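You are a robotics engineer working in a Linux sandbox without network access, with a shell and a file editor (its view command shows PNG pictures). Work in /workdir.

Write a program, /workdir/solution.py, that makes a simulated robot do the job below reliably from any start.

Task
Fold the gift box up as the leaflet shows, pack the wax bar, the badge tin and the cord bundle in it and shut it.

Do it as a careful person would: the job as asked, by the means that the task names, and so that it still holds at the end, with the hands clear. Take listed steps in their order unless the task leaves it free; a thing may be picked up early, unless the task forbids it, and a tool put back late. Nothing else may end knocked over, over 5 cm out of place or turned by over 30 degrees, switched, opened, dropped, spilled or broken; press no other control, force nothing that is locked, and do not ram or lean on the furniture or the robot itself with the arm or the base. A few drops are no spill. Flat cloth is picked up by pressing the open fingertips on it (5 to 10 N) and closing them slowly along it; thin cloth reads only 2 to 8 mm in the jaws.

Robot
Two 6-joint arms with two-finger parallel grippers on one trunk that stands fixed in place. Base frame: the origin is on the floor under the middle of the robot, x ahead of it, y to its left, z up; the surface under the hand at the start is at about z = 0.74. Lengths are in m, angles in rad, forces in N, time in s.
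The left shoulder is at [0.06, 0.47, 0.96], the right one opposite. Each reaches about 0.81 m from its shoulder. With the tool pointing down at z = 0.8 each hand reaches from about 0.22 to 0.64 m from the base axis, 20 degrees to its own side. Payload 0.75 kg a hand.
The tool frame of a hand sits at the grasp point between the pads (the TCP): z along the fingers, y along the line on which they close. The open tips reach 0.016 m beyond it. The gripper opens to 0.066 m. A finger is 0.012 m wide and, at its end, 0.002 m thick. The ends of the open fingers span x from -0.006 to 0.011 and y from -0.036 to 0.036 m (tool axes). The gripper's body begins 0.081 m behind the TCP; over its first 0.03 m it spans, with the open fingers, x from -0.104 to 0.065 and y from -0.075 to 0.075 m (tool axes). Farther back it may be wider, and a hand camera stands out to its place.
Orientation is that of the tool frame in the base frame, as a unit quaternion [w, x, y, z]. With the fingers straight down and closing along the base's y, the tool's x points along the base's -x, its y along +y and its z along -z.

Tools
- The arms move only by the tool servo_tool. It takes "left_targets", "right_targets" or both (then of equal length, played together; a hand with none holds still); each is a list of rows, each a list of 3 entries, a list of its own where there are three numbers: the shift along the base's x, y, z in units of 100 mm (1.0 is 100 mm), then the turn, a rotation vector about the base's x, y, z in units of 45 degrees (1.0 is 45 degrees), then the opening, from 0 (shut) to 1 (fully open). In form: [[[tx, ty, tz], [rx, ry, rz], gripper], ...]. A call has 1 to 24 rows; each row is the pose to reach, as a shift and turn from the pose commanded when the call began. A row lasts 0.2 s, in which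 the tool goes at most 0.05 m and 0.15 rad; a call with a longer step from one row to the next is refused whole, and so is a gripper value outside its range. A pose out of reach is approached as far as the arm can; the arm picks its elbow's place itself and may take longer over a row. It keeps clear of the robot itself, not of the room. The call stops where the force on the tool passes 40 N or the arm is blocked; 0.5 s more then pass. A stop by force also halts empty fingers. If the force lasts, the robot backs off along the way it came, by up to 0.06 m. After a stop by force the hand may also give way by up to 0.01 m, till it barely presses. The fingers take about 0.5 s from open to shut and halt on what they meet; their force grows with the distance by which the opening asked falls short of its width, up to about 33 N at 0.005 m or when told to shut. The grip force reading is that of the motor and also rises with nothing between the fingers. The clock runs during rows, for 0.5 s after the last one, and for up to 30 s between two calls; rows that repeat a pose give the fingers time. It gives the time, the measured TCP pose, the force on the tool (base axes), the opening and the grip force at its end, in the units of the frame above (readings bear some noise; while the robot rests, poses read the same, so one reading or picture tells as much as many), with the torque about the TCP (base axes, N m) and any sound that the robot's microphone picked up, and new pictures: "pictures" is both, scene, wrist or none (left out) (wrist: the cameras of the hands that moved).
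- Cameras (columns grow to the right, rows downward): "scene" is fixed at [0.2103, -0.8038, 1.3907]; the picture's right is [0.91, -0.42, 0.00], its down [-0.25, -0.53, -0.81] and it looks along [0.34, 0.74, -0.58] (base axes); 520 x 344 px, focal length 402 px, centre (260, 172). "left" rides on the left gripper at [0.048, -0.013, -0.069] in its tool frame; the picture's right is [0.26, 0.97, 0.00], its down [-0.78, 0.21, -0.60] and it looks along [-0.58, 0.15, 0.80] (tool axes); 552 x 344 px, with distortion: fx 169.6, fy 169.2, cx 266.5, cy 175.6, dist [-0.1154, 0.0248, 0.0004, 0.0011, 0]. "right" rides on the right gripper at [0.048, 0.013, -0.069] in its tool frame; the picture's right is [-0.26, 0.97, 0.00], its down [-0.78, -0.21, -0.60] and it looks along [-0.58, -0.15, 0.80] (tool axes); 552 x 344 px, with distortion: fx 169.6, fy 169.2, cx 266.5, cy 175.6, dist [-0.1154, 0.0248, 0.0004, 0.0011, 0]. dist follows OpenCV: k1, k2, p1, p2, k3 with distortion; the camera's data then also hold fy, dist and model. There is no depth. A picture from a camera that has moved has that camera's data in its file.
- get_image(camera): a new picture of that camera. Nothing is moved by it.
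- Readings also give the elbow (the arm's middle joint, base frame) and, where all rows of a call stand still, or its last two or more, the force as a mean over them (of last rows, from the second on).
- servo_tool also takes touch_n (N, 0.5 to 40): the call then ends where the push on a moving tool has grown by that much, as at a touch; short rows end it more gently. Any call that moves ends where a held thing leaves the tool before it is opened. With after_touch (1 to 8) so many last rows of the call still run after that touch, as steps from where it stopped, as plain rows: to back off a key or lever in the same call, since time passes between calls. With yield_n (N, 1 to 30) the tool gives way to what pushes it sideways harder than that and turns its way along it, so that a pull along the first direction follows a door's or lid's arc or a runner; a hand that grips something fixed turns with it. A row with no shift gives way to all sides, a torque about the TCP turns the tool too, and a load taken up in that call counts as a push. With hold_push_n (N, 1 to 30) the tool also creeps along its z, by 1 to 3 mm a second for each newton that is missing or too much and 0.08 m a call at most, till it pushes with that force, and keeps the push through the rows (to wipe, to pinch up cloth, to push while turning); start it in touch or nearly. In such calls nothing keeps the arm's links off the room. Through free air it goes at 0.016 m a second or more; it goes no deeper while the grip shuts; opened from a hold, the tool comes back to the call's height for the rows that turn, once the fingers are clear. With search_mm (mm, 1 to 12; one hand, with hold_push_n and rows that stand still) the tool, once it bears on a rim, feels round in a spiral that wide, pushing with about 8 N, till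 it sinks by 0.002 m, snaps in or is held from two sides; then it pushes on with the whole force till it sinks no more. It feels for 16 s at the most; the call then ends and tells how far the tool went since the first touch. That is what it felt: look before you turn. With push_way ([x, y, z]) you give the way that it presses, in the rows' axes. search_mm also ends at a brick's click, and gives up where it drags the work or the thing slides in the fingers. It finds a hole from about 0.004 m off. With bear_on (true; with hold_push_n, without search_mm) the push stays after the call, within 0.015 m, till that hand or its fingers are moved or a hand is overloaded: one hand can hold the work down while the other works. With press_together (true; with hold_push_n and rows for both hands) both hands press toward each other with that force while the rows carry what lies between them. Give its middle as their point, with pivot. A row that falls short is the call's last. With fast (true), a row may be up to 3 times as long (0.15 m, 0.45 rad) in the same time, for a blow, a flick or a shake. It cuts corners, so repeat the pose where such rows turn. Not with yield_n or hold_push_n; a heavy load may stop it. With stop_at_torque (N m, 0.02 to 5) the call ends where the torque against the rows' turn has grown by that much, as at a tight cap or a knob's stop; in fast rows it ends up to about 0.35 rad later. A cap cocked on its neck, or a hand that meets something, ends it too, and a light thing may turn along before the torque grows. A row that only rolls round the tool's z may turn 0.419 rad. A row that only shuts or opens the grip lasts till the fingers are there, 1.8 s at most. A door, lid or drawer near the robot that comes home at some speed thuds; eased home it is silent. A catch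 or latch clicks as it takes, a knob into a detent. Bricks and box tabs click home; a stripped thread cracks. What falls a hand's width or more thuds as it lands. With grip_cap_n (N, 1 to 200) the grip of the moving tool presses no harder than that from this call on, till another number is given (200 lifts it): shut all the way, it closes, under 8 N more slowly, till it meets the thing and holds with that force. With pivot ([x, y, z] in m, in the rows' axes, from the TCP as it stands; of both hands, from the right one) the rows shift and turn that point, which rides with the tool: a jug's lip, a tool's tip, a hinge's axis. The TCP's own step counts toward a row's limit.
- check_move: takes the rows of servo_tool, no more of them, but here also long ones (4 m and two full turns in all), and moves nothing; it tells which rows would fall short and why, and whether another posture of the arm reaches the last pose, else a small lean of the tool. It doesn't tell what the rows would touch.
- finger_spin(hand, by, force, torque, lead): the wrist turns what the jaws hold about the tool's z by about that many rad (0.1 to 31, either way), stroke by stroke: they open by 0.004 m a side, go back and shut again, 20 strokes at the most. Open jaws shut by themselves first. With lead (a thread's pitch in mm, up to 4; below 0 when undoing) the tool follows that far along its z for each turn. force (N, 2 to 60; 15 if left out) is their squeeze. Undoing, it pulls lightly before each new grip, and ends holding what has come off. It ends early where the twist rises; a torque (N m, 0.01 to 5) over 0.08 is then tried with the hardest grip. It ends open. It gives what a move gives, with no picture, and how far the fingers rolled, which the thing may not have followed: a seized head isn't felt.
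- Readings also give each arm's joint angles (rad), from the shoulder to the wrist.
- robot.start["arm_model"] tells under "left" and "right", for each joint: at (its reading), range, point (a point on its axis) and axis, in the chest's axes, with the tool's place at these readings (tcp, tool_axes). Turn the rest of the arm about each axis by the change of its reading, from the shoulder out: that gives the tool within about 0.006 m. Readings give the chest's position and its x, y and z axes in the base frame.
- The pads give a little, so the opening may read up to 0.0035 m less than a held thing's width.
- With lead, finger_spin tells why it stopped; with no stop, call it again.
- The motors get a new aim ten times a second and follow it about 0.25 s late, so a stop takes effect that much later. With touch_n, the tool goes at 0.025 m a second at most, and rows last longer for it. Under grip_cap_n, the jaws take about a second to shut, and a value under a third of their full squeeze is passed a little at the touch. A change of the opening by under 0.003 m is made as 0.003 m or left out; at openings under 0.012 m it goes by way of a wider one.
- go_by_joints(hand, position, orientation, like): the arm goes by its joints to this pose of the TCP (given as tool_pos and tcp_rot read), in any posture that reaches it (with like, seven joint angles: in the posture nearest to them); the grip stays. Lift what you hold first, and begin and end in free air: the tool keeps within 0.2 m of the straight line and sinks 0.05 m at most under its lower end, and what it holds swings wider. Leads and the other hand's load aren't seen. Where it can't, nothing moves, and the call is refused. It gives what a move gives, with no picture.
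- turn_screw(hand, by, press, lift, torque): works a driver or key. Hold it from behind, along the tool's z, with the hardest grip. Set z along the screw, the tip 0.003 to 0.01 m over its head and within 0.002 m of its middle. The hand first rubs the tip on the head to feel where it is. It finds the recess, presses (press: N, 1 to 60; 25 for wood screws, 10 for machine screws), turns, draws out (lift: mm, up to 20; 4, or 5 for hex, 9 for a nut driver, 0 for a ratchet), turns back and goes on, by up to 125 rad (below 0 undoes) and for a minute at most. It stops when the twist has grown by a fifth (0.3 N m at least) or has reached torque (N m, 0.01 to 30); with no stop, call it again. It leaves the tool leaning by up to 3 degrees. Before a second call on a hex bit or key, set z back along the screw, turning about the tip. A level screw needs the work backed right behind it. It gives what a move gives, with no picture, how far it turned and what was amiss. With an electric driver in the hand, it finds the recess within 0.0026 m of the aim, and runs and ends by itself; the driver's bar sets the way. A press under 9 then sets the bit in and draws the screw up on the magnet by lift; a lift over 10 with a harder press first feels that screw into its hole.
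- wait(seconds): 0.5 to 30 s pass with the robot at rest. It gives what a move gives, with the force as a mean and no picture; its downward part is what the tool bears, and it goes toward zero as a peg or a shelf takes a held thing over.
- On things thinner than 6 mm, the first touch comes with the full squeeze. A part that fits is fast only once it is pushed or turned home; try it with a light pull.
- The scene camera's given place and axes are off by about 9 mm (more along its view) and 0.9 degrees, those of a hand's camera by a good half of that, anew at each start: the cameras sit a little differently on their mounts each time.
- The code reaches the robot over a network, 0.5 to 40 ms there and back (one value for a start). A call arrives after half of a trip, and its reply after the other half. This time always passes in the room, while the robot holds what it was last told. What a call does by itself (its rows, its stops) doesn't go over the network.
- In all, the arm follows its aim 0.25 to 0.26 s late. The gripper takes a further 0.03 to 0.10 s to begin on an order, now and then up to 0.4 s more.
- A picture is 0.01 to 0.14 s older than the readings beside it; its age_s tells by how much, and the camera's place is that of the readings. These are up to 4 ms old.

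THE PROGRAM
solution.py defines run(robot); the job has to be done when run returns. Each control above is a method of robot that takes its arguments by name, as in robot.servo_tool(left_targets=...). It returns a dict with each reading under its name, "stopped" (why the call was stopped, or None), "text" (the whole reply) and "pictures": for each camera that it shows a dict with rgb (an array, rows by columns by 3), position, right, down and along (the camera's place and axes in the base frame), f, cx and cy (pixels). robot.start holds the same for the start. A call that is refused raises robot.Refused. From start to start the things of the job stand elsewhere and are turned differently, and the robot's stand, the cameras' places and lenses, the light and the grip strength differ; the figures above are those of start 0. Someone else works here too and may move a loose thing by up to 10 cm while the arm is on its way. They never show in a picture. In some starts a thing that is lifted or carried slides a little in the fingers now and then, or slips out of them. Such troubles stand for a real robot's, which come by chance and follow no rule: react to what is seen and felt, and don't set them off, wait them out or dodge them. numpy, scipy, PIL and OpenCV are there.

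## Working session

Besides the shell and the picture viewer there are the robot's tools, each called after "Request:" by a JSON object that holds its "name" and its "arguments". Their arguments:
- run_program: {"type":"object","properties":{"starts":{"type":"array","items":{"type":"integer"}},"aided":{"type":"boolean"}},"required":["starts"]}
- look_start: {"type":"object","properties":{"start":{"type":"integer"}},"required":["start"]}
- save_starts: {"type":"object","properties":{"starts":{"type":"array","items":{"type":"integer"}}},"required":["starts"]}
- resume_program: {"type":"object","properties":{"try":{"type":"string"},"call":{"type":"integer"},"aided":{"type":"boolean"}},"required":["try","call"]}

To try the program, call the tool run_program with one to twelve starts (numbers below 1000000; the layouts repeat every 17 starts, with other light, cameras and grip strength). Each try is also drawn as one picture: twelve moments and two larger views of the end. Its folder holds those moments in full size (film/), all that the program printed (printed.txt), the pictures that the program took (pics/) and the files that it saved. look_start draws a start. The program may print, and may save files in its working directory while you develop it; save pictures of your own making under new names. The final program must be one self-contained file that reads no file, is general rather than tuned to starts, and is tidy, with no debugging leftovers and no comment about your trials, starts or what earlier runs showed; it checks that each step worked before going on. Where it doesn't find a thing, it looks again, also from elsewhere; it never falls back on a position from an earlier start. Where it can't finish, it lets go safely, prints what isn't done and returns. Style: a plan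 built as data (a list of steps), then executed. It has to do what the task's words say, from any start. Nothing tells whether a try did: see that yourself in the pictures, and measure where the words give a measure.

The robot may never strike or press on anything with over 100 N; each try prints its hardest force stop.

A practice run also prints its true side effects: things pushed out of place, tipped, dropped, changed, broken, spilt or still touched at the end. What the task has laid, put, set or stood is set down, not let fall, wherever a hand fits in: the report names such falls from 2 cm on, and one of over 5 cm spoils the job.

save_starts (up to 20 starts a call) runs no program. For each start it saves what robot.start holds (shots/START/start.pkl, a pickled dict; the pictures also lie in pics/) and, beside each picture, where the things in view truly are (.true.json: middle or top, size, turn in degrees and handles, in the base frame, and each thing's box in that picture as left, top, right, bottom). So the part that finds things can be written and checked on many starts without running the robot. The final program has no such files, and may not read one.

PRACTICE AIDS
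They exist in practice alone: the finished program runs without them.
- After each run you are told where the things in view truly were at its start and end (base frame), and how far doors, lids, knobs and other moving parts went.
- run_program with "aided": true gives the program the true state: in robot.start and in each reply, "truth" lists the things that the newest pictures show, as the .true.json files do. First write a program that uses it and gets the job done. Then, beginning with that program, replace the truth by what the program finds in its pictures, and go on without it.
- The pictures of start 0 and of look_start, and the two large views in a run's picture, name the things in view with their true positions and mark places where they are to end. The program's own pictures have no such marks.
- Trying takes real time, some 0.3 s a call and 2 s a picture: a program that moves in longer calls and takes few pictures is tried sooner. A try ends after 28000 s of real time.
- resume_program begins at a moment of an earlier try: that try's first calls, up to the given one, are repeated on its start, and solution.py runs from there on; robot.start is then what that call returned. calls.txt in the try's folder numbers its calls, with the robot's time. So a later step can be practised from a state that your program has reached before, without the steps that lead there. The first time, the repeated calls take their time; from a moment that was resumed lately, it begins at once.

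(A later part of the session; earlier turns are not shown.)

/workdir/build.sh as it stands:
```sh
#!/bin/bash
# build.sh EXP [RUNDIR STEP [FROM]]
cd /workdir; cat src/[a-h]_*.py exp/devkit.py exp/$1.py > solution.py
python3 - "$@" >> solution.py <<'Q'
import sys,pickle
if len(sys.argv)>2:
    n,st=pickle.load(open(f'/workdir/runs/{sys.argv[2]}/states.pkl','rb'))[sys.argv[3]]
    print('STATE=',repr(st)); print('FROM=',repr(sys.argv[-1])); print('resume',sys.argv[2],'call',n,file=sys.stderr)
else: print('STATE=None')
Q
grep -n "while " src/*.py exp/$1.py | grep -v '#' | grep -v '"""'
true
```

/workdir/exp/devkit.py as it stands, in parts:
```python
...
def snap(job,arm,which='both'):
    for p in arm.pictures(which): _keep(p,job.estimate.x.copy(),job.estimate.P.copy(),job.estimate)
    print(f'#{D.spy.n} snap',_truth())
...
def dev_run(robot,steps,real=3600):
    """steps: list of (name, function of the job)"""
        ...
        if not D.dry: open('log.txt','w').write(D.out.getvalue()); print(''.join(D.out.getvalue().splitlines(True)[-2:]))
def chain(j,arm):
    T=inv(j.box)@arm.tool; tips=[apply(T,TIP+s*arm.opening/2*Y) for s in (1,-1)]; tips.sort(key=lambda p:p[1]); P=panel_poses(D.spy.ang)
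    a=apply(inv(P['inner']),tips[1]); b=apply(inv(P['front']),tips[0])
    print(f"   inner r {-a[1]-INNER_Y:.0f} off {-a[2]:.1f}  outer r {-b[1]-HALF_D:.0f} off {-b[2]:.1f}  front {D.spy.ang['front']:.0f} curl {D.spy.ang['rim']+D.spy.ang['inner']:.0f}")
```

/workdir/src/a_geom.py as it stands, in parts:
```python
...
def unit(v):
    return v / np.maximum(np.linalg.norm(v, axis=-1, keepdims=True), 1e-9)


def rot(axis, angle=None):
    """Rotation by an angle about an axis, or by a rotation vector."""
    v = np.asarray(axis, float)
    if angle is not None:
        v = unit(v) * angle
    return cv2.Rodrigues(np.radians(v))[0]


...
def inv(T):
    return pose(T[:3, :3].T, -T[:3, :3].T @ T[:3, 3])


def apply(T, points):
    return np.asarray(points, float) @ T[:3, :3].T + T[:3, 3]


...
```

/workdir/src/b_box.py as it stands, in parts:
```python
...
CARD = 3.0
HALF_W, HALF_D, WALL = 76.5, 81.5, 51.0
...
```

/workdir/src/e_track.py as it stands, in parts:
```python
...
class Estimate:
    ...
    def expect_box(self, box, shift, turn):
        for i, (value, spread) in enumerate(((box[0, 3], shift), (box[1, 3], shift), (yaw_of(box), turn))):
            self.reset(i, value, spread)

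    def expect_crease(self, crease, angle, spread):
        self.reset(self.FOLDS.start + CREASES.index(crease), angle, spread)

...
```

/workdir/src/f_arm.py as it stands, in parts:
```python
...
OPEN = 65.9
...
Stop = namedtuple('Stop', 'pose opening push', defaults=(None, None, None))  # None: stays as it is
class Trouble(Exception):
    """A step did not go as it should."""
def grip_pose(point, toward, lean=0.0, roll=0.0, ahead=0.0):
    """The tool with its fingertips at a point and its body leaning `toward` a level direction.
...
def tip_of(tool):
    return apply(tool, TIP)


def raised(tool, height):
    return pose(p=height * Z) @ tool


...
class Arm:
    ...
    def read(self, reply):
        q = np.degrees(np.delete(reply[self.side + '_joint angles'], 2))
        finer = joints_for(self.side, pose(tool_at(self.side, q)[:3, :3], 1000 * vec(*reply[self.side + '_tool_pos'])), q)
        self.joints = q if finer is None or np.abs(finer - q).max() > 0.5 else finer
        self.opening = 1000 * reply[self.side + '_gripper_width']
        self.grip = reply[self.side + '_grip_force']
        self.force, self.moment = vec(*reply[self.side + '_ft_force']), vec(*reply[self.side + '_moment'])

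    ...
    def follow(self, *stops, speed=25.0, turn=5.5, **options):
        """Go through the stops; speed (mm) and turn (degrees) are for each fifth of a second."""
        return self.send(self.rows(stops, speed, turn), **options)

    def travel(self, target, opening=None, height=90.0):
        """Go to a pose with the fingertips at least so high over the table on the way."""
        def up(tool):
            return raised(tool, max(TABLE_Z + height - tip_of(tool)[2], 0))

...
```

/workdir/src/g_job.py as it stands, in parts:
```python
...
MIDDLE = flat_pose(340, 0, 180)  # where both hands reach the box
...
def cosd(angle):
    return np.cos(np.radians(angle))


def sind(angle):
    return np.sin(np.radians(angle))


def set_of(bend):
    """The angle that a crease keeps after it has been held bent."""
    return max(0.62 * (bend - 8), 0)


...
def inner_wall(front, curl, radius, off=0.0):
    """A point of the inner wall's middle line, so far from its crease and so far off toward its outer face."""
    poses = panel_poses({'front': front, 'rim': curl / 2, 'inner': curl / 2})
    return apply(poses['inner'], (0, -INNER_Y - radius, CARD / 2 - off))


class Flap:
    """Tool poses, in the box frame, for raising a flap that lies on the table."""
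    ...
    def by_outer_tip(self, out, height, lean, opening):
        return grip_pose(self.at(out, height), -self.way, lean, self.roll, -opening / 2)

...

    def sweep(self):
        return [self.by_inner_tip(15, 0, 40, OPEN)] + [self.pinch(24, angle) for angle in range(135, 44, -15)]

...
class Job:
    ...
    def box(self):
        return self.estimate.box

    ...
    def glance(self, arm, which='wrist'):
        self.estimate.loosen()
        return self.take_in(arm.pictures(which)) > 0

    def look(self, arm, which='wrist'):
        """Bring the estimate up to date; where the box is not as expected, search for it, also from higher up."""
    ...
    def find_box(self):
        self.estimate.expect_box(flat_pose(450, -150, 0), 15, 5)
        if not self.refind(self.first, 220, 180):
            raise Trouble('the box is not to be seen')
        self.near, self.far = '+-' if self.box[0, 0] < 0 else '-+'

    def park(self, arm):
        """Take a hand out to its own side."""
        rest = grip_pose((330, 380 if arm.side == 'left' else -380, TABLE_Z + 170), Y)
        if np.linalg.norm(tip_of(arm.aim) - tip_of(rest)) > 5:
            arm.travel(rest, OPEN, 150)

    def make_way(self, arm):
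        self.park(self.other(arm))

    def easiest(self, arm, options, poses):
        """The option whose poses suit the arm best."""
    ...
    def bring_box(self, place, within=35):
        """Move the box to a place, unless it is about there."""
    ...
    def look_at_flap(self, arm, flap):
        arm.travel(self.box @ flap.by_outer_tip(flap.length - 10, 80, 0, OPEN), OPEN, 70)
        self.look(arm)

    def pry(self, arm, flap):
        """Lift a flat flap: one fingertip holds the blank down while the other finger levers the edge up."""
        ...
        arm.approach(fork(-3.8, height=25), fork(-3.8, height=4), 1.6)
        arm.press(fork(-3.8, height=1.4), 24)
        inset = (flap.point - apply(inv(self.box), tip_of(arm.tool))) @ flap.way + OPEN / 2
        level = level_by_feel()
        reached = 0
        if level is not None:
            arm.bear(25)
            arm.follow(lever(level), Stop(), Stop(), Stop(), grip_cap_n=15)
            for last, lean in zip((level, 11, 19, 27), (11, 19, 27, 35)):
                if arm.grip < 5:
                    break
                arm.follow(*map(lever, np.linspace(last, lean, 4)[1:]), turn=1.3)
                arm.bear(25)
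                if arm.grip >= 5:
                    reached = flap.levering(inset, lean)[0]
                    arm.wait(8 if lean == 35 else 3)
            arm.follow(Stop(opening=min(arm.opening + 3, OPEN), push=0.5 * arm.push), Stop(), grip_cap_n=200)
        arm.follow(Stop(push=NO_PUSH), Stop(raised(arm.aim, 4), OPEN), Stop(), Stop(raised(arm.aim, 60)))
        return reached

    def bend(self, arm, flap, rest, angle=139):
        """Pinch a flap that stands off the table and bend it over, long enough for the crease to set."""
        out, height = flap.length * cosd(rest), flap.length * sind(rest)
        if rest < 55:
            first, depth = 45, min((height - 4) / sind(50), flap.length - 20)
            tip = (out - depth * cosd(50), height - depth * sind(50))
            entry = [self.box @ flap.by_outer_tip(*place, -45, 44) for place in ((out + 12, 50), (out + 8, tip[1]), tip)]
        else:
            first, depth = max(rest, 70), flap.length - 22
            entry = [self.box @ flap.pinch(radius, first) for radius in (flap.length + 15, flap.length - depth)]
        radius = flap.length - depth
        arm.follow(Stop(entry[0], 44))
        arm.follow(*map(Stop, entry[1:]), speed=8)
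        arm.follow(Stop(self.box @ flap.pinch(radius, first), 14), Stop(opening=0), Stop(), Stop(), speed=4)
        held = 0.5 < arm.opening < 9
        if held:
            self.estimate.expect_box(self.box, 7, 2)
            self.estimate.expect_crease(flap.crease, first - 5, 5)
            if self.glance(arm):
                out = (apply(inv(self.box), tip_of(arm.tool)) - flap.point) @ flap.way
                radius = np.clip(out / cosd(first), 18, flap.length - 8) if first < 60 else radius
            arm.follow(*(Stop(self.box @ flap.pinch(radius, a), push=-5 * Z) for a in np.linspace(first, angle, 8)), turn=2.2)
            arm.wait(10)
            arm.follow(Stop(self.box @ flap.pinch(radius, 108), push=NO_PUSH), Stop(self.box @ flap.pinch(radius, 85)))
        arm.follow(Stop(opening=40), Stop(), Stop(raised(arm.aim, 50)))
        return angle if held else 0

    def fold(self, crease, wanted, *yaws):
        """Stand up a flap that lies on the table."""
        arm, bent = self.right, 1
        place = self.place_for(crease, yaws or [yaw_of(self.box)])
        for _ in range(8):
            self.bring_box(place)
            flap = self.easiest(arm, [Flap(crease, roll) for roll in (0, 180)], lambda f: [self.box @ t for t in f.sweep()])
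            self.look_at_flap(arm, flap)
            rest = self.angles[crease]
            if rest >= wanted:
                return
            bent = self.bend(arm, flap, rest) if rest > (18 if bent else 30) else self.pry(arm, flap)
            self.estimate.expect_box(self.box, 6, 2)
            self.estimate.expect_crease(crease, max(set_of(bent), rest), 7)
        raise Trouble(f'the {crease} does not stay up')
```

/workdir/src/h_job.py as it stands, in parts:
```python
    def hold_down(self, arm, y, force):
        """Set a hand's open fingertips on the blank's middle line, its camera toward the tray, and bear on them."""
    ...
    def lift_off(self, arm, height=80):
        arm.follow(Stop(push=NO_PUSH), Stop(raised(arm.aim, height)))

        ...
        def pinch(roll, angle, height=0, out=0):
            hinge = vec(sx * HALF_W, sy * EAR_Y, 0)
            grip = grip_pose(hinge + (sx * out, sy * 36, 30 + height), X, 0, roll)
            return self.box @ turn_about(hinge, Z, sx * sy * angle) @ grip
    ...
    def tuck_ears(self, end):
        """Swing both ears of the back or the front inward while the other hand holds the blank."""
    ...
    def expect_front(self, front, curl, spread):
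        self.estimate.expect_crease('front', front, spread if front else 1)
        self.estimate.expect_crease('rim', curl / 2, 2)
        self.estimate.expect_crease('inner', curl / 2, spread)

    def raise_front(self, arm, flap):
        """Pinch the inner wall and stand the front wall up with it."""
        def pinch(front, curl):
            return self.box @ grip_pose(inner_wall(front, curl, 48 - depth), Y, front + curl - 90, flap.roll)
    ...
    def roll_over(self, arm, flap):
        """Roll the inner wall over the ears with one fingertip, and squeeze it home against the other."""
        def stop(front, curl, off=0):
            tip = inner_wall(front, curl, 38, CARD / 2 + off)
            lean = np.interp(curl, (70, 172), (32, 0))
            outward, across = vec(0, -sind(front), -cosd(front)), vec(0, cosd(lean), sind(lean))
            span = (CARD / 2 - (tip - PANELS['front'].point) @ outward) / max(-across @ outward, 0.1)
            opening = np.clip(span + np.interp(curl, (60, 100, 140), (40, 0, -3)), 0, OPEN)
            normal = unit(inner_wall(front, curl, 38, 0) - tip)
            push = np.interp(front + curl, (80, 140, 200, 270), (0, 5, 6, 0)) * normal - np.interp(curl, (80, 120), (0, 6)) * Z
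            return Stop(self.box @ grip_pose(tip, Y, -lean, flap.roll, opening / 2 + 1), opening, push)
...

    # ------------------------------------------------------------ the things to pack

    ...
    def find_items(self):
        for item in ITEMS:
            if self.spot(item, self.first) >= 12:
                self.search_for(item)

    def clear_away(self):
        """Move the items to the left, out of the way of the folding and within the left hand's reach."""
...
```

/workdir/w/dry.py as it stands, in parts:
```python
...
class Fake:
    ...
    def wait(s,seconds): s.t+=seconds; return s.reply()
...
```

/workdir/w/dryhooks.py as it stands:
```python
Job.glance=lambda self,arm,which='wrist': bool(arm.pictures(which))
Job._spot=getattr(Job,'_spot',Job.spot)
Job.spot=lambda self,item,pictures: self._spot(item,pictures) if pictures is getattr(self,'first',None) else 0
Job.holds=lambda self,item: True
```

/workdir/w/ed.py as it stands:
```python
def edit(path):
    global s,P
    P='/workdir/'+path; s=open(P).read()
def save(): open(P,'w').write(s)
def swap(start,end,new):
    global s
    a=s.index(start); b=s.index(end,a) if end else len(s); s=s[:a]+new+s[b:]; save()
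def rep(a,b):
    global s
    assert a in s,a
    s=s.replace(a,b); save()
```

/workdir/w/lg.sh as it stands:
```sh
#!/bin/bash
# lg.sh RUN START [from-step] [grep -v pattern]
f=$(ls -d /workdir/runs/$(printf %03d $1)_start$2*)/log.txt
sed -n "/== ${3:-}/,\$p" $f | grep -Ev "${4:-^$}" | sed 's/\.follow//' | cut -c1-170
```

Request:
{"name": "resume_program", "arguments": {"try": "030_start7", "call": 298, "aided": true}}

```text
start 7: the program ran to its end; ended at 715 s after 25 calls; force stops 0; side effects: gift box front is still touched; gift box inner is still touched; picture: runs/031_start7/film.png
truly, at the start (base frame, m): gift box middle [0.39, -0.269, 0.741], turned 163.0 degrees; wax bar middle [0.559, 0.059, 0.749], turned -61.0 degrees; gift box inside top [0.39, -0.27, 0.743], turned 163.0 degrees; badge tin middle [0.614, -0.123, 0.749], turned 26.0 degrees; cord bundle middle [0.511, -0.057, 0.749], turned -6.0 degrees; gift box right side middle [0.292, -0.24, 0.741], turned to -0.0 degrees (shut 90.0, open 0.0); gift box back wall middle [0.36, -0.371, 0.741], turned to -0.0 degrees (shut 90.0, open 0.0); gift box right back ear middle [0.262, -0.342, 0.741], turned to 0.0 degrees (shut 90.0, open 0.0); gift box front wall middle [0.421, -0.166, 0.741], turned to -0.0 degrees (shut 90.0, open 0.0); gift box right front ear middle [0.323, -0.137, 0.741], turned to -0.0 degrees (shut 90.0, open 0.0); gift box left side middle [0.488, -0.298, 0.741], turned to -0.0 degrees (shut 90.0, open 0.0); gift box wall top middle [0.429, -0.138, 0.741], turned to -0.0 degrees (shut 90.0, open 0.0); gift box left back ear middle [0.457, -0.4, 0.741], turned to 0.0 degrees (shut 90.0, open 0.0); gift box inner wall middle [0.437, -0.111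, 0.741], turned to 0.0 degrees (shut 90.0, open 0.0); gift box left front ear middle [0.518, -0.195, 0.741], turned to -0.0 degrees (shut 90.0, open 0.0); gift box lid middle [0.331, -0.469, 0.741], turned to 0.0 degrees (shut 90.0, open 0.0)
truly, at the end (base frame, m): gift box middle [0.335, 0.011, 0.792], turned 177.0 degrees; wax bar middle [0.437, 0.325, 0.749], turned -90.0 degrees; gift box inside top [0.335, 0.008, 0.793], turned 177.0 degrees; badge tin middle [0.515, 0.225, 0.749], turned 5.0 degrees; cord bundle middle [0.539, 0.324, 0.749], turned 90.0 degrees; gift box inner wall middle [0.337, 0.062, 0.845], turned to 103.0 degrees (shut 90.0, open 0.0); gift box front wall middle [0.338, 0.083, 0.84], turned to 87.3 degrees (shut 90.0, open 0.0); gift box wall top middle [0.338, 0.074, 0.866], turned to 41.0 degrees (shut 90.0, open 0.0); gift box left side middle [0.412, 0.0, 0.817], turned to 87.6 degrees (shut 90.0, open 0.0); gift box right side middle [0.257, 0.007, 0.817], turned to 87.6 degrees (shut 90.0, open 0.0); gift box lid middle [0.325, -0.194, 0.751], turned to 8.2 degrees (shut 90.0, open 0.0); gift box left back ear middle [0.38, -0.077, 0.795], turned to 83.5 degrees (shut 90.0, open 0.0); gift box right back ear middle [0.282, -0.072, 0.795], turned to 84.6 degrees (shut 90.0, open 0.0); gift box right lid wing middle [0.234, -0.193, 0.75], turned to 0.1 degrees (shut 90.0, open 0.0); gift box lid flap middle [0.321, -0.291, 0.743], turned to 2.1 degrees (shut 90.0, open 0.0); gift box back wall middle [0.33, -0.093, 0.763], turned to 2.6 degrees (shut 90.0, open 0.0)
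truly, parts that move: gift box right side turns from 90 (shut) to 0 (open) degrees: -0 at the start, -0 to 92 on the way, 87.6 at the end; gift box back wall turns from 90 (shut) to 0 (open) degrees: -0 at the start, -0.3 to 3.2 on the way, 2.6 at the end; gift box right back ear turns from 90 (shut) to 0 (open) degrees: 0 at the start, 0 to 85 on the way, 84.6 at the end; gift box front wall turns from 90 (shut) to 0 (open) degrees: -0 at the start, -0.1 to 92.4 on the way, 87.3 at the end; gift box right front ear turns from 90 (shut) to 0 (open) degrees: -0 at the start, -0 to 103.7 on the way, 89.3 at the end; gift box left side turns from 90 (shut) to 0 (open) degrees: -0 at the start, -0 to 87.8 on the way, 87.6 at the end; gift box wall top turns from 90 (shut) to 0 (open) degrees: -0 at the start, -0.2 to 58.9 on the way, 41 at the end; gift box left back ear turns from 90 (shut) to 0 (open) degrees: 0 at the start, 0 to 83.8 on the way, 83.5 at the end
#323 look r 104/25/29 moved[-4.   6.3  0.6] err[ 2.  -2.4 -1.5] rim=90(41) inner=90(103) lid=-0(8) s+=88(88) fe+=84(89) s-=83(88) fe-=85(89)
END call 323 real 63s s+=88 back=3 be+=85 front=87 fe+=89 s-=88 rim=41 be-=84 inner=103 fe-=89 lid=8 w+=0 w-=0 flap=2
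```

```bash
cd /workdir; w/lg.sh 31 7 | cut -c1-170
```

```text
== roll at call 298
#299 660s roll_over.travel l [0 -163 97] L32 e[0.0 -0.4 0.3] F[-1 0 2] w66.0/0 | 334,-3,177 
#300 661s roll_over l [-0 -163 66] L32 e[-0.4 -1.0 0.1] F[-2 1 2] w39.8/0 | 334,-3,177 
#301 667s roll_over l [0 -133 73] L32 e[0.5 -2.4 -1.9] F[4 -5 1] w59.8/0 | 334,-3,177 front=68
   inner r 34 off 1.5  outer r 81 off 48.6  front 68 curl 20
#302 671s roll_over l [-0 -112 69] L32 e[-0.1 -5.4 -3.8] F[4 -5 1] w65.8/0 | 334,-3,177 front=82 fe+=88 rim=2 inner=20 fe-=88
   inner r 28 off 1.2  outer r 58 off 49.8  front 82 curl 23
#303 674s roll_over l [0 -100 61] L31 e[0.2 -6.8 -5.2] F[4 -4 4] w65.8/0 | 334,-3,177 front=91 fe+=91 rim=5 inner=24 fe-=91
   inner r 21 off 0.4  outer r 42 off 45.4  front 91 curl 29
#304 677s roll_over l [1 -90 55] L30 e[0.6 -4.3 -3.7] F[4 -5 6] w66.0/1 | 334,-3,177 front=92 fe+=104 s-=81 rim=14 inner=39 fe-=104
   inner r 21 off -0.5  outer r 36 off 36.8  front 92 curl 53
#305 679s roll_over l [0 -81 50] L25 e[0.3 -4.3 -3.9] F[2 -6 6] w56.2/0 | 334,-3,177 rim=36 inner=42
   inner r 20 off -1.0  outer r 35 off 24.6  front 92 curl 78
#306 682s roll_over l [0 -76 49] L21 e[0.0 -6.8 2.0] F[9 -15 18] w44.4/0 | 334,-3,177 fe+=100 rim=37 inner=55 fe-=99
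   inner r 20 off -1.4  outer r 39 off 15.3  front 92 curl 92
#307 684s roll_over l [-4 -67 42] L17 e[-4.1 0.3 4.8] F[4 -7 15] w41.8/1 | 334,-3,177 front=91 fe+=96 s-=82 rim=24 inner=84 fe-=96
   inner r 33 off -1.6  outer r 34 off 4.4  front 91 curl 108
#308 687s roll_over l [-1 -66 30] L12 e[-0.6 0.1 2.4] F[5 -7 12] w35.3/6 | 334,-3,177 front=90 fe+=92 s-=84 rim=31 inner=99 fe-=92
   inner r 38 off -1.6  outer r 25 off 0.5  front 90 curl 130
#309 688s roll_over l [-1 -70 27] L7 e[-0.8 -0.9 5.9] F[7 -12 17] w28.3/12 | 334,-3,177 fe+=90 s-=85 rim=34 inner=109 fe-=90
   inner r 37 off -1.8  outer r 24 off 0.4  front 90 curl 142
#310 691s roll_over l [-1 -75 22] L2 e[-1.1 -1.9 5.1] F[6 -11 16] w17.5/10 | 334,-3,177 s-=87 rim=46 inner=117
   inner r 37 off -1.5  outer r 20 off 0.4  front 90 curl 163
#311 693s roll_over l [-2 -79 16] L0 e[-1.6 -1.4 1.3] F[-2 2 8] w9.1/9 | 334,-3,177 rim=57 inner=121
   inner r 40 off -1.3  outer r 14 off 0.7  front 90 curl 178
#312 694s roll_over l [-2 -79 16] L0 e[-1.6 -1.6 1.2] F[-3 2 8] w7.9/31 | 334,-3,177 s-=88 rim=58
#313 699s wait l [-2 -79 16] L0 e[-1.7 -1.6 1.1] F[-3 2 8] w7.9/31 | 334,-3,177 
#314 701s roll_over l [9 -67 82] L0 e[8.7 10.5 -7.4] F[-2 10 -11] w31.7/5 | 327,-8,179 tilt19 z44 rim=49 inner=118 lid=19
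#315 snap | 326,-7,179 tilt20 z44 
#316 704s lift_off r [2 212 82] L0 e[2.9 -1.7 -1.1] F[0 0 -4] w66.0/0 | 334,11,177 tilt16 z48 s+=88 front=87 rim=41 inner=103 lid=8 flap=2
#317 look s 175/44/27 moved[-0.1  0.9 -1. ] err[ -0.4 -16.9  -0.9] rim=90(41) inner=90(103) lid=-0(8) s+=84(88) fe+=84(89) s-=83(88) fe-=85(89)
#317 look r 75/129/119 REJECTED moved[0. 0. 0.] err[ -0.4 -16.9  -0.9] rim=90(41) inner=90(103) lid=-0(8) s+=84(88) fe+=84(89) s-=83(88) fe-=85(89)
#318 look s 176/45/4 moved[ 5.6  8.3 -0.9] err[ 5.2 -8.7 -1.8] rim=90(41) inner=90(103) lid=-0(8) s+=83(88) fe+=84(89) s-=83(88) fe-=85(89)
#318 look r 69/145/36 REJECTED moved[0. 0. 0.] err[ 5.2 -8.7 -1.8] rim=90(41) inner=90(103) lid=-0(8) s+=83(88) fe+=84(89) s-=83(88) fe-=85(89)
#318 look s 174/45/6 moved[ -7.2 -29.9  -0.9] err[ 6.4 -4.9 -1.8] rim=90(41) inner=90(103) lid=-0(8) s+=83(88) fe+=84(89) s-=83(88) fe-=85(89)
#318 look r 69/145/33 REJECTED moved[0. 0. 0.] err[ 6.4 -4.9 -1.8] rim=90(41) inner=90(103) lid=-0(8) s+=83(88) fe+=84(89) s-=83(88) fe-=85(89)
#318 look s 175/45/12 moved[-19.9 -42.7   5.1] err[ 7.7 -3.6 -1.8] rim=90(41) inner=90(103) lid=-0(8) s+=83(88) fe+=84(89) s-=83(88) fe-=85(89)
#318 look r 68/146/31 REJECTED moved[0. 0. 0.] err[ 7.7 -3.6 -1.8] rim=90(41) inner=90(103) lid=-0(8) s+=83(88) fe+=84(89) s-=83(88) fe-=85(89)
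#318 look s 176/45/16 moved[-19.8 -42.8  11.1] err[ 7.8 -3.7 -1.8] rim=90(41) inner=90(103) lid=-0(8) s+=83(88) fe+=84(89) s-=83(88) fe-=85(89)
#318 look r 68/146/32 REJECTED moved[0. 0. 0.] err[ 7.8 -3.7 -1.8] rim=90(41) inner=90(103) lid=-0(8) s+=83(88) fe+=84(89) s-=83(88) fe-=85(89)
#319 707s look.travel r [-2 213 86] L0 e[2.2 -1.5 -0.6] F[0 -0 -3] w66.0/0 | 335,11,177 tilt16 z50 back=3
#320 711s look.travel r [-5 214 147] L0 e[-0.5 -0.6 0.2] F[0 0 -4] w66.0/0 | 335,11,177 tilt16 z50 
#321 look s 187/53/8 moved[ 5.7  8.1 -0.9] err[ 4.3 -8.9 -1.8] rim=90(41) inner=90(103) lid=-0(8) s+=83(88) fe+=84(89) s-=92(88) fe-=85(89)
#321 look r 66/51/8 REJECTED moved[0. 0. 0.] err[ 4.3 -8.9 -1.8] rim=90(41) inner=90(103) lid=-0(8) s+=83(88) fe+=84(89) s-=92(88) fe-=85(89)
#321 look s 187/54/7 moved[ -7.1 -17.5  -0.9] err[ 5.5 -6.4 -1.8] rim=90(41) inner=90(103) lid=-0(8) s+=83(88) fe+=84(89) s-=92(88) fe-=85(89)
#321 look r 66/52/6 REJECTED moved[0. 0. 0.] err[ 5.5 -6.4 -1.8] rim=90(41) inner=90(103) lid=-0(8) s+=83(88) fe+=84(89) s-=92(88) fe-=85(89)
#321 look s 186/53/9 moved[-20.   -4.7   5. ] err[ 6.6 -7.7 -1.9] rim=90(41) inner=90(103) lid=-0(8) s+=83(88) fe+=84(89) s-=92(88) fe-=85(89)
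#321 look r 66/50/7 REJECTED moved[0. 0. 0.] err[ 6.6 -7.7 -1.9] rim=90(41) inner=90(103) lid=-0(8) s+=83(88) fe+=84(89) s-=92(88) fe-=85(89)
#321 look s 186/54/14 moved[-19.8 -17.6  11. ] err[ 6.8 -6.5 -1.9] rim=90(41) inner=90(103) lid=-0(8) s+=83(88) fe+=84(89) s-=92(88) fe-=85(89)
#321 look r 66/50/6 REJECTED moved[0. 0. 0.] err[ 6.8 -6.5 -1.9] rim=90(41) inner=90(103) lid=-0(8) s+=83(88) fe+=84(89) s-=92(88) fe-=85(89)
#322 714s look.travel r [17 216 145] L0 e[1.6 -0.5 -1.5] F[-4 -4 -1] w66.0/0 | 335,11,177 tilt16 z50 
#323 look s 184/41/5 moved[ 6.   7.1 -1. ] err[ 4.6 -9.8 -1.9] front=89(87) rim=90(41) inner=90(103) lid=-0(8) s+=83(88) fe+=84(89) s-=85(88) fe-=85(89)
#323 look r 104/25/29 moved[-3.   7.1  0.5] err[ 1.6 -2.7 -1.4] rim=90(41) inner=90(103) lid=-0(8) s+=88(88) fe+=84(89) s-=83(88) fe-=85(89)
#323 look s 184/42/5 moved[ -6.9 -18.5  -1. ] err[ 5.7 -7.4 -2. ] front=89(87) rim=90(41) inner=90(103) lid=-0(8) s+=82(88) fe+=84(89) s-=85(88) fe-=85(89)
#323 look r 104/27/27 moved[-3.8  5.3  0.5] err[ 1.9 -2.1 -1.4] rim=90(41) inner=90(103) lid=-0(8) s+=88(88) fe+=84(89) s-=83(88) fe-=85(89)
#323 look s 184/42/7 moved[-19.8  -5.7   4.9] err[ 6.8 -8.6 -2. ] front=89(87) rim=90(41) inner=90(103) lid=-0(8) s+=82(88) fe+=84(89) s-=85(88) fe-=85(89)
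#323 look r 103/27/29 moved[-4.6  6.2  0.6] err[ 2.2 -2.4 -1.5] rim=90(41) inner=90(103) lid=-0(8) s+=87(88) fe+=84(89) s-=83(88) fe-=85(89)
#323 look s 184/42/9 moved[-6.6 -5.7 10.9] err[ 6.  -8.7 -2. ] front=89(87) rim=90(41) inner=90(103) lid=-0(8) s+=82(88) fe+=84(89) s-=85(88) fe-=85(89)
#323 look r 104/25/29 moved[-4.   6.3  0.6] err[ 2.  -2.4 -1.5] rim=90(41) inner=90(103) lid=-0(8) s+=88(88) fe+=84(89) s-=83(88) fe-=85(89)
END call 323 real 63s s+=88 back=3 be+=85 front=87 fe+=89 s-=88 rim=41 be-=84 inner=103 fe-=89 lid=8 w+=0 w-=0 flap=2
```

```bash
cd /workdir; python3 - <<'E'
exec(open('w/ed.py').read())
edit('src/g_job.py')
rep('''    def sweep(self):''','''    def pressing(self, radius, angle, lean, opening):
        """With the outer fingertip on the flap's outer face."""
        out, height = rot(Z, angle)[:2, :2] @ (radius, -CARD / 2)
        return self.by_outer_tip(out, CARD / 2 + height, lean, opening)

    def sweep(self):''')
swap('    def bend(self','    def fold(','''    def bend(self, arm, flap, rest, angle):
        """Pinch a flap that stands off the table and bend it over, long enough for the crease to set."""
        out, height = flap.length * cosd(rest), flap.length * sind(rest)
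        if rest < 55:
            first, depth = 45, min((height - 4) / sind(50), flap.length - 28)
            tip = (out - depth * cosd(50), height - depth * sind(50))
            entry = [self.box @ flap.by_outer_tip(*place, -45, 44) for place in ((out + 12, 50), (out + 8, tip[1]), tip)]
        else:
            first, depth = max(rest, 70), flap.length - 28
            entry = [self.box @ flap.pinch(radius, first) for radius in (flap.length + 15, flap.length - depth)]
        radius = flap.length - depth
        arm.follow(Stop(entry[0], 44))
        arm.follow(*map(Stop, entry[1:]), speed=8)
        arm.follow(Stop(self.box @ flap.pinch(radius, first), 14), Stop(opening=0), Stop(), Stop(), speed=4)
        held = 0.5 < arm.opening < 9
        if held:
            self.estimate.expect_box(self.box, 7, 2)
            self.estimate.expect_crease(flap.crease, first - 5, 5)
            if self.glance(arm):
                out = (apply(inv(self.box), tip_of(arm.tool)) - flap.point) @ flap.way
                radius = np.clip(out / cosd(first), 18, flap.length - 8) if first < 60 else radius
            arm.follow(*(Stop(self.box @ flap.pinch(radius, a), push=-5 * Z) for a in np.linspace(first, 139, 8)), turn=2.2)
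            arm.wait(6)
            self.squash(arm, flap, radius, angle)
        arm.follow(Stop(opening=40), Stop(), Stop(raised(arm.aim, 50)))
        return angle if held else 0

    def squash(self, arm, flap, radius, angle):
        """From the pinch, press a flap on toward the blank with the outer fingertip, hold it there and let it up."""
        def stop(bend, lean, opening, force):
            return Stop(self.box @ flap.pressing(radius, bend, lean, opening), opening, -force * Z)
        force = 520 / radius
        arm.follow(Stop(push=-force * Z), Stop(), stop(143, 44, 12, force), stop(147, 30, 16, force), turn=2)
        arm.follow(stop(152, 14, 24, force), stop(angle, 2, 30, force), turn=1.5)
        for _ in range(3):
            excess = tip_of(arm.tool)[2] - tip_of(arm.aim)[2]
            arm.follow(Stop(push=arm.push - np.clip(2 * excess, -5, min(5, 30 - arm.force[2])) * Z))
            arm.wait(3)
        arm.follow(stop(140, 0, 30, force / 2), stop(120, 0, 30, force / 5), stop(100, 0, 30, 0), stop(85, 0, 30, 0), speed=4)

''')
rep("def fold(self, crease, wanted, *yaws):","def fold(self, crease, wanted, angle, *yaws):")
rep("self.bend(arm, flap, rest) if","self.bend(arm, flap, rest, angle) if")
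rep("max(set_of(bent), rest), 7)","max(set_of(bent), rest), 7 if bent < 90 else 5)")
edit('src/h_job.py')
swap('''        def stop(front, curl, off=0):''','''    # ------------------------------------------------------------ the things to pack''','''        def stop(front, curl, off=0, load=1):
            tip = inner_wall(front, curl, 38, CARD / 2 + off)
            lean = np.interp(curl, (70, 172), (32, 0))
            span = (tip[1] + HALF_D + CARD / 2) / cosd(lean)
            opening = min(span + np.interp(curl, (60, 100, 140), (40, 0, -3)), OPEN) if curl > 60 else OPEN
            normal = unit(inner_wall(front, curl, 38, 0) - tip)
            push = np.interp(front + curl, (75, 125, 180, 230, 270), (0, 6, 7, 3, 0)) * normal
            push -= np.interp(curl, (90, 140), (0, 8)) * Z
            return Stop(self.box @ grip_pose(tip, Y, -lean, flap.roll, opening / 2 + 1), opening, load * push)
        front, curl = self.front
        start = stop(front, curl, 14)
        arm.travel(raised(start.pose, 30), OPEN, 110)
        arm.follow(start, speed=10)
        path = [(front, curl)] + [(90, angle) for angle in range(30, 181, 15) if angle > curl + 5]
        for a, b in zip(path, path[1:]):
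            arm.follow(*(stop(*state) for state in np.linspace(a, b, 4)), speed=2.0)
            chain(self, arm)
        arm.follow(Stop(opening=0), Stop(), Stop(), Stop(), grip_cap_n=200)
        arm.wait(4)
        arm.follow(Stop(opening=14), Stop(), Stop())
        arm.follow(*(stop(90, angle, 2, 0) for angle in range(165, 89, -15)), speed=5)
        arm.follow(Stop(raised(arm.aim, 50), OPEN))
        self.expect_front(90, 180, 2)
        snap(self, arm)

    def start_front(self):
        """Lift the inner wall's edge off the table."""
        arm = self.left
        self.make_way(arm)
        flap = self.easiest(arm, [Flap('inner', roll) for roll in (0, 180)], lambda f: [self.box @ f.sweep()[0]])
        for _ in range(5):
            self.look_at_flap(arm, flap)
            if sum(self.front) > 11:
                return
            reached = self.pry(arm, flap)
            self.estimate.expect_box(self.box, 6, 2)
            self.expect_front(0, 2 * set_of(reached / 2), 7)
        raise Trouble('the inner wall does not come up')

''')
edit('src/g_job.py')
rep('''            for last, lean in zip((level, 11, 19, 27), (11, 19, 27, 35)):''','''            leans = (11, 19, 27, 35, 42) if flap.crease == 'inner' else (11, 19, 27, 35)
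            for last, lean in zip((level, *leans), leans):''')
rep("arm.wait(8 if lean == 35 else 3)","arm.wait(8 if lean == leans[-1] else 3)")
E
cat > exp/f2.py <<'E'
def s_raise(j):
    flap=Flap('inner',0); flap=j.easiest(j.left,[Flap('inner',r) for r in (0,180)],lambda f:[j.box@f.sweep()[0]]); j.roll=flap.roll
    j.hold_down(j.right,215,20); j.look_at_flap(j.left,flap); j.raise_front(j.left,flap); j.look(j.left,'both')
def s_roll(j): j.roll_over(j.left,Flap('inner',j.roll)); j.lift_off(j.right); j.look(j.right,'both')
STEPS=[('find',lambda j:(j.find_box(),j.find_items())),('park',lambda j:j.park(j.left)),
 ('side1',lambda j:j.fold('side'+j.near,86,162)),
 ('side2',lambda j:j.fold('side'+j.far,86,162,150,165)),
 ('clear',lambda j:j.clear_away()),
 ('middle',lambda j:j.bring_box(MIDDLE,20)),
 ('backears',lambda j:j.tuck_ears('back')),
 ('startfront',lambda j:j.start_front()),
 ('frontears',lambda j:j.tuck_ears('front')),
 ('raise',s_raise),('roll',s_roll),
]
def run(robot): dev_run(robot,STEPS[:4],3000)
E
./build.sh f2; timeout 280 python3 w/dry.py 7 2 | grep -v '^#'
```

```text
== find at call 2
== park at call 2
== side1 at call 3
== side2 at call 50
END call 97 real 5s 
close: {}
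== find at call 2
== park at call 2
== side1 at call 3
== side2 at call 57
END call 104 real 5s 
close: {('slab', 38): 5, ('slab', 39): 7}
```

```bash
cd /workdir; sed -i 's/STEPS\[:4\]/STEPS/' exp/f2.py; ./build.sh f2; timeout 280 python3 w/dry.py 7 | grep -v '^#' | tail -3 | cut -c1-200
```

```text
FAILED KeyError('front') [('s_roll', 1554), ('roll_over', 1297), ('chain', 1550)]
END call 266 real 6s 
close: {}
```

```bash
cd /workdir; sed -i "s/^def chain(j,arm):/def chain(j,arm):\n    if D.dry: return/" exp/devkit.py; ./build.sh f2; timeout 280 python3 w/dry.py 7 | grep -v '^#' | tail -3 | cut -c1-200
```

```text
== roll at call 262
END call 284 real 6s 
close: {}
```

Request:
{"name": "run_program", "arguments": {"starts": [7,3], "aided": true}}

```text
start 7: the program ran to its end; ended at 414 s after 177 calls; force stops 0; side effects: none; picture: runs/032_start7/film.png
truly, at the start (base frame, m): gift box middle [0.39, -0.269, 0.741], turned 163.0 degrees; wax bar middle [0.559, 0.059, 0.749], turned -61.0 degrees; gift box inside top [0.39, -0.27, 0.743], turned 163.0 degrees; badge tin middle [0.614, -0.123, 0.749], turned 26.0 degrees; cord bundle middle [0.511, -0.057, 0.749], turned -6.0 degrees; gift box right side middle [0.292, -0.24, 0.741], turned to -0.0 degrees (shut 90.0, open 0.0); gift box back wall middle [0.36, -0.371, 0.741], turned to -0.0 degrees (shut 90.0, open 0.0); gift box right back ear middle [0.262, -0.342, 0.741], turned to 0.0 degrees (shut 90.0, open 0.0); gift box front wall middle [0.421, -0.166, 0.741], turned to -0.0 degrees (shut 90.0, open 0.0); gift box right front ear middle [0.323, -0.137, 0.741], turned to -0.0 degrees (shut 90.0, open 0.0); gift box left side middle [0.488, -0.298, 0.741], turned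 to -0.0 degrees (shut 90.0, open 0.0); gift box wall top middle [0.429, -0.138, 0.741], turned to -0.0 degrees (shut 90.0, open 0.0); gift box left back ear middle [0.457, -0.4, 0.741], turned to 0.0 degrees (shut 90.0, open 0.0); gift box inner wall middle [0.437, -0.111, 0.741], turned to 0.0 degrees (shut 90.0, open 0.0); gift box left front ear middle [0.518, -0.195, 0.741], turned to -0.0 degrees (shut 90.0, open 0.0); gift box lid middle [0.331, -0.469, 0.741], turned to 0.0 degrees (shut 90.0, open 0.0)
truly, at the end (base frame, m): gift box middle [0.505, -0.321, 0.742], turned 164.0 degrees; wax bar middle [0.559, 0.059, 0.749], turned -61.0 degrees; gift box inside top [0.505, -0.322, 0.743], turned 164.0 degrees; badge tin middle [0.614, -0.123, 0.749], turned 26.0 degrees; cord bundle middle [0.511, -0.057, 0.749], turned -6.0 degrees; gift box right side middle [0.431, -0.299, 0.767], turned to 88.2 degrees (shut 90.0, open 0.0); gift box right front ear middle [0.455, -0.195, 0.767], turned to -12.2 degrees (shut 90.0, open 0.0); gift box right back ear middle [0.395, -0.399, 0.767], turned to -12.3 degrees (shut 90.0, open 0.0); gift box front wall middle [0.535, -0.218, 0.742], turned to 0.2 degrees (shut 90.0, open 0.0); gift box back wall middle [0.475, -0.424, 0.742], turned to -0.0 degrees (shut 90.0, open 0.0); gift box wall top middle [0.543, -0.19, 0.742], turned to 0.0 degrees (shut 90.0, open 0.0); gift box inner wall middle [0.551, -0.163, 0.742], turned to 0.0 degrees (shut 90.0, open 0.0); gift box left side middle [0.603, -0.349, 0.742], turned to 0.8 degrees (shut 90.0, open 0.0); gift box left front ear middle [0.633, -0.246, 0.742], turned to 0.3 degrees (shut 90.0, open 0.0); gift box left back ear middle [0.573, -0.452, 0.742], turned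 to 0.3 degrees (shut 90.0, open 0.0); gift box right lid wing middle [0.358, -0.499, 0.742], turned to 0.1 degrees (shut 90.0, open 0.0)
truly, parts that move: gift box right side turns from 90 (shut) to 0 (open) degrees: -0 at the start, -0 to 148.3 on the way, 88.2 at the end; gift box back wall turns from 90 (shut) to 0 (open) degrees: -0 at the start, -0.1 to 0.1 on the way, -0 at the end; gift box right back ear turns from 90 (shut) to 0 (open) degrees: 0 at the start, -27.8 to 0 on the way, -12.3 at the end; gift box front wall turns from 90 (shut) to 0 (open) degrees: -0 at the start, -0 to 0.4 on the way, 0.2 at the end; gift box right front ear turns from 90 (shut) to 0 (open) degrees: -0 at the start, -27.8 to -0 on the way, -12.2 at the end; gift box left side turns from 90 (shut) to 0 (open) degrees: -0 at the start, -0 to 1.1 on the way, 0.8 at the end; gift box wall top turns from 90 (shut) to 0 (open) degrees: -0 at the start, -0 to -0 on the way, 0 at the end; gift box left back ear turns from 90 (shut) to 0 (open) degrees: 0 at the start, 0 to 0.3 on the way, 0.3 at the end
FAILED Trouble('the side+ does not stay up') [('<lambda>', 1557), ('fold', 1185)]
END call 177 real 323s s+=88 back=-0 be+=-12 front=0 fe+=-12 s-=1 rim=0 be-=0 inner=0 fe-=0 lid=-0 w+=0

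start 3: the program ran to its end; ended at 738 s after 351 calls; force stops 0; side effects: none; picture: runs/032_start3/film.png
truly, at the start (base frame, m): gift box middle [0.429, -0.108, 0.741], turned -167.0 degrees; wax bar middle [0.587, 0.271, 0.749], turned 76.0 degrees; gift box inside top [0.43, -0.11, 0.743], turned -167.0 degrees; badge tin middle [0.638, 0.165, 0.749], turned 11.0 degrees; cord bundle middle [0.559, 0.081, 0.749], turned -19.0 degrees; gift box right side middle [0.33, -0.13, 0.741], turned to -0.0 degrees (shut 90.0, open 0.0); gift box right back ear middle [0.353, -0.234, 0.741], turned to 0.0 degrees (shut 90.0, open 0.0); gift box right front ear middle [0.306, -0.025, 0.741], turned to -0.0 degrees (shut 90.0, open 0.0); gift box back wall middle [0.453, -0.213, 0.741], turned to -0.0 degrees (shut 90.0, open 0.0); gift box front wall middle [0.406, -0.003, 0.741], turned to -0.0 degrees (shut 90.0, open 0.0); gift box wall top middle [0.399, 0.025, 0.741], turned to -0.0 degrees (shut 90.0, open 0.0); gift box inner wall middle [0.393, 0.053, 0.741], turned to 0.0 degrees (shut 90.0, open 0.0); gift box right lid wing middle [0.386, -0.335, 0.741], turned to 0.0 degrees (shut 90.0, open 0.0); gift box left side middle [0.529, -0.086, 0.741], turned to -0.0 degrees (shut 90.0, open 0.0); gift box lid middle [0.475, -0.312, 0.741], turned to 0.0 degrees (shut 90.0, open 0.0); gift box left back ear middle [0.552, -0.19, 0.741], turned to 0.0 degrees (shut 90.0, open 0.0)
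truly, at the end (base frame, m): gift box middle [0.35, 0.009, 0.742], turned 180.0 degrees; wax bar middle [0.445, 0.322, 0.749], turned 90.0 degrees; gift box inside top [0.35, 0.007, 0.743], turned 180.0 degrees; badge tin middle [0.521, 0.221, 0.749], turned -38.0 degrees; cord bundle middle [0.547, 0.321, 0.749], turned 90.0 degrees; gift box inner wall middle [0.35, 0.173, 0.742], turned to 0.2 degrees (shut 90.0, open 0.0); gift box wall top middle [0.35, 0.145, 0.742], turned to -0.2 degrees (shut 90.0, open 0.0); gift box left front ear middle [0.429, 0.116, 0.767], turned to -0.9 degrees (shut 90.0, open 0.0); gift box front wall middle [0.35, 0.116, 0.742], turned to 0.0 degrees (shut 90.0, open 0.0); gift box right front ear middle [0.259, 0.113, 0.767], turned to -29.4 degrees (shut 90.0, open 0.0); gift box lid flap middle [0.348, -0.298, 0.742], turned to 0.0 degrees (shut 90.0, open 0.0); gift box right side middle [0.273, 0.009, 0.767], turned to 90.1 degrees (shut 90.0, open 0.0); gift box left side middle [0.428, 0.008, 0.767], turned to 84.7 degrees (shut 90.0, open 0.0); gift box lid middle [0.348, -0.201, 0.741], turned to 0.0 degrees (shut 90.0, open 0.0); gift box right lid wing middle [0.257, -0.203, 0.742], turned to 0.1 degrees (shut 90.0, open 0.0); gift box left lid wing middle [0.44, -0.204, 0.742], turned to 0.3 degrees (shut 90.0, open 0.0)
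truly, parts that move: gift box right side turns from 90 (shut) to 0 (open) degrees: -0 at the start, -0 to 157 on the way, 90.1 at the end; gift box right back ear turns from 90 (shut) to 0 (open) degrees: 0 at the start, -61 to 143 on the way, 83.8 at the end; gift box right front ear turns from 90 (shut) to 0 (open) degrees: -0 at the start, -60.6 to -0 on the way, -29.4 at the end; gift box back wall turns from 90 (shut) to 0 (open) degrees: -0 at the start, -0.8 to 0.4 on the way, 0 at the end; gift box front wall turns from 90 (shut) to 0 (open) degrees: -0 at the start, -0.6 to 0.4 on the way, 0 at the end; gift box wall top turns from 90 (shut) to 0 (open) degrees: -0 at the start, -0.2 to 0.3 on the way, -0.2 at the end; gift box inner wall turns from 90 (shut) to 0 (open) degrees: 0 at the start, 0 to 0.7 on the way, 0.2 at the end; gift box right lid wing turns from 90 (shut) to 0 (open) degrees: 0 at the start, 0 to 0.1 on the way, 0.1 at the end
FAILED Trouble("a pose is out of the left arm's reach") [('<lambda>', 1562), ('start_front', 1315), ('pry', 1110), ('approach', 805), ('follow', 773), ('rows', 766)]
END call 351 real 573s s+=90 be+=84 fe+=-29 back=0 front=0 rim=-0 inner=0 w+=0 s-=85 lid=0 be-=84 flap=0 w-=0 fe-=-1
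```

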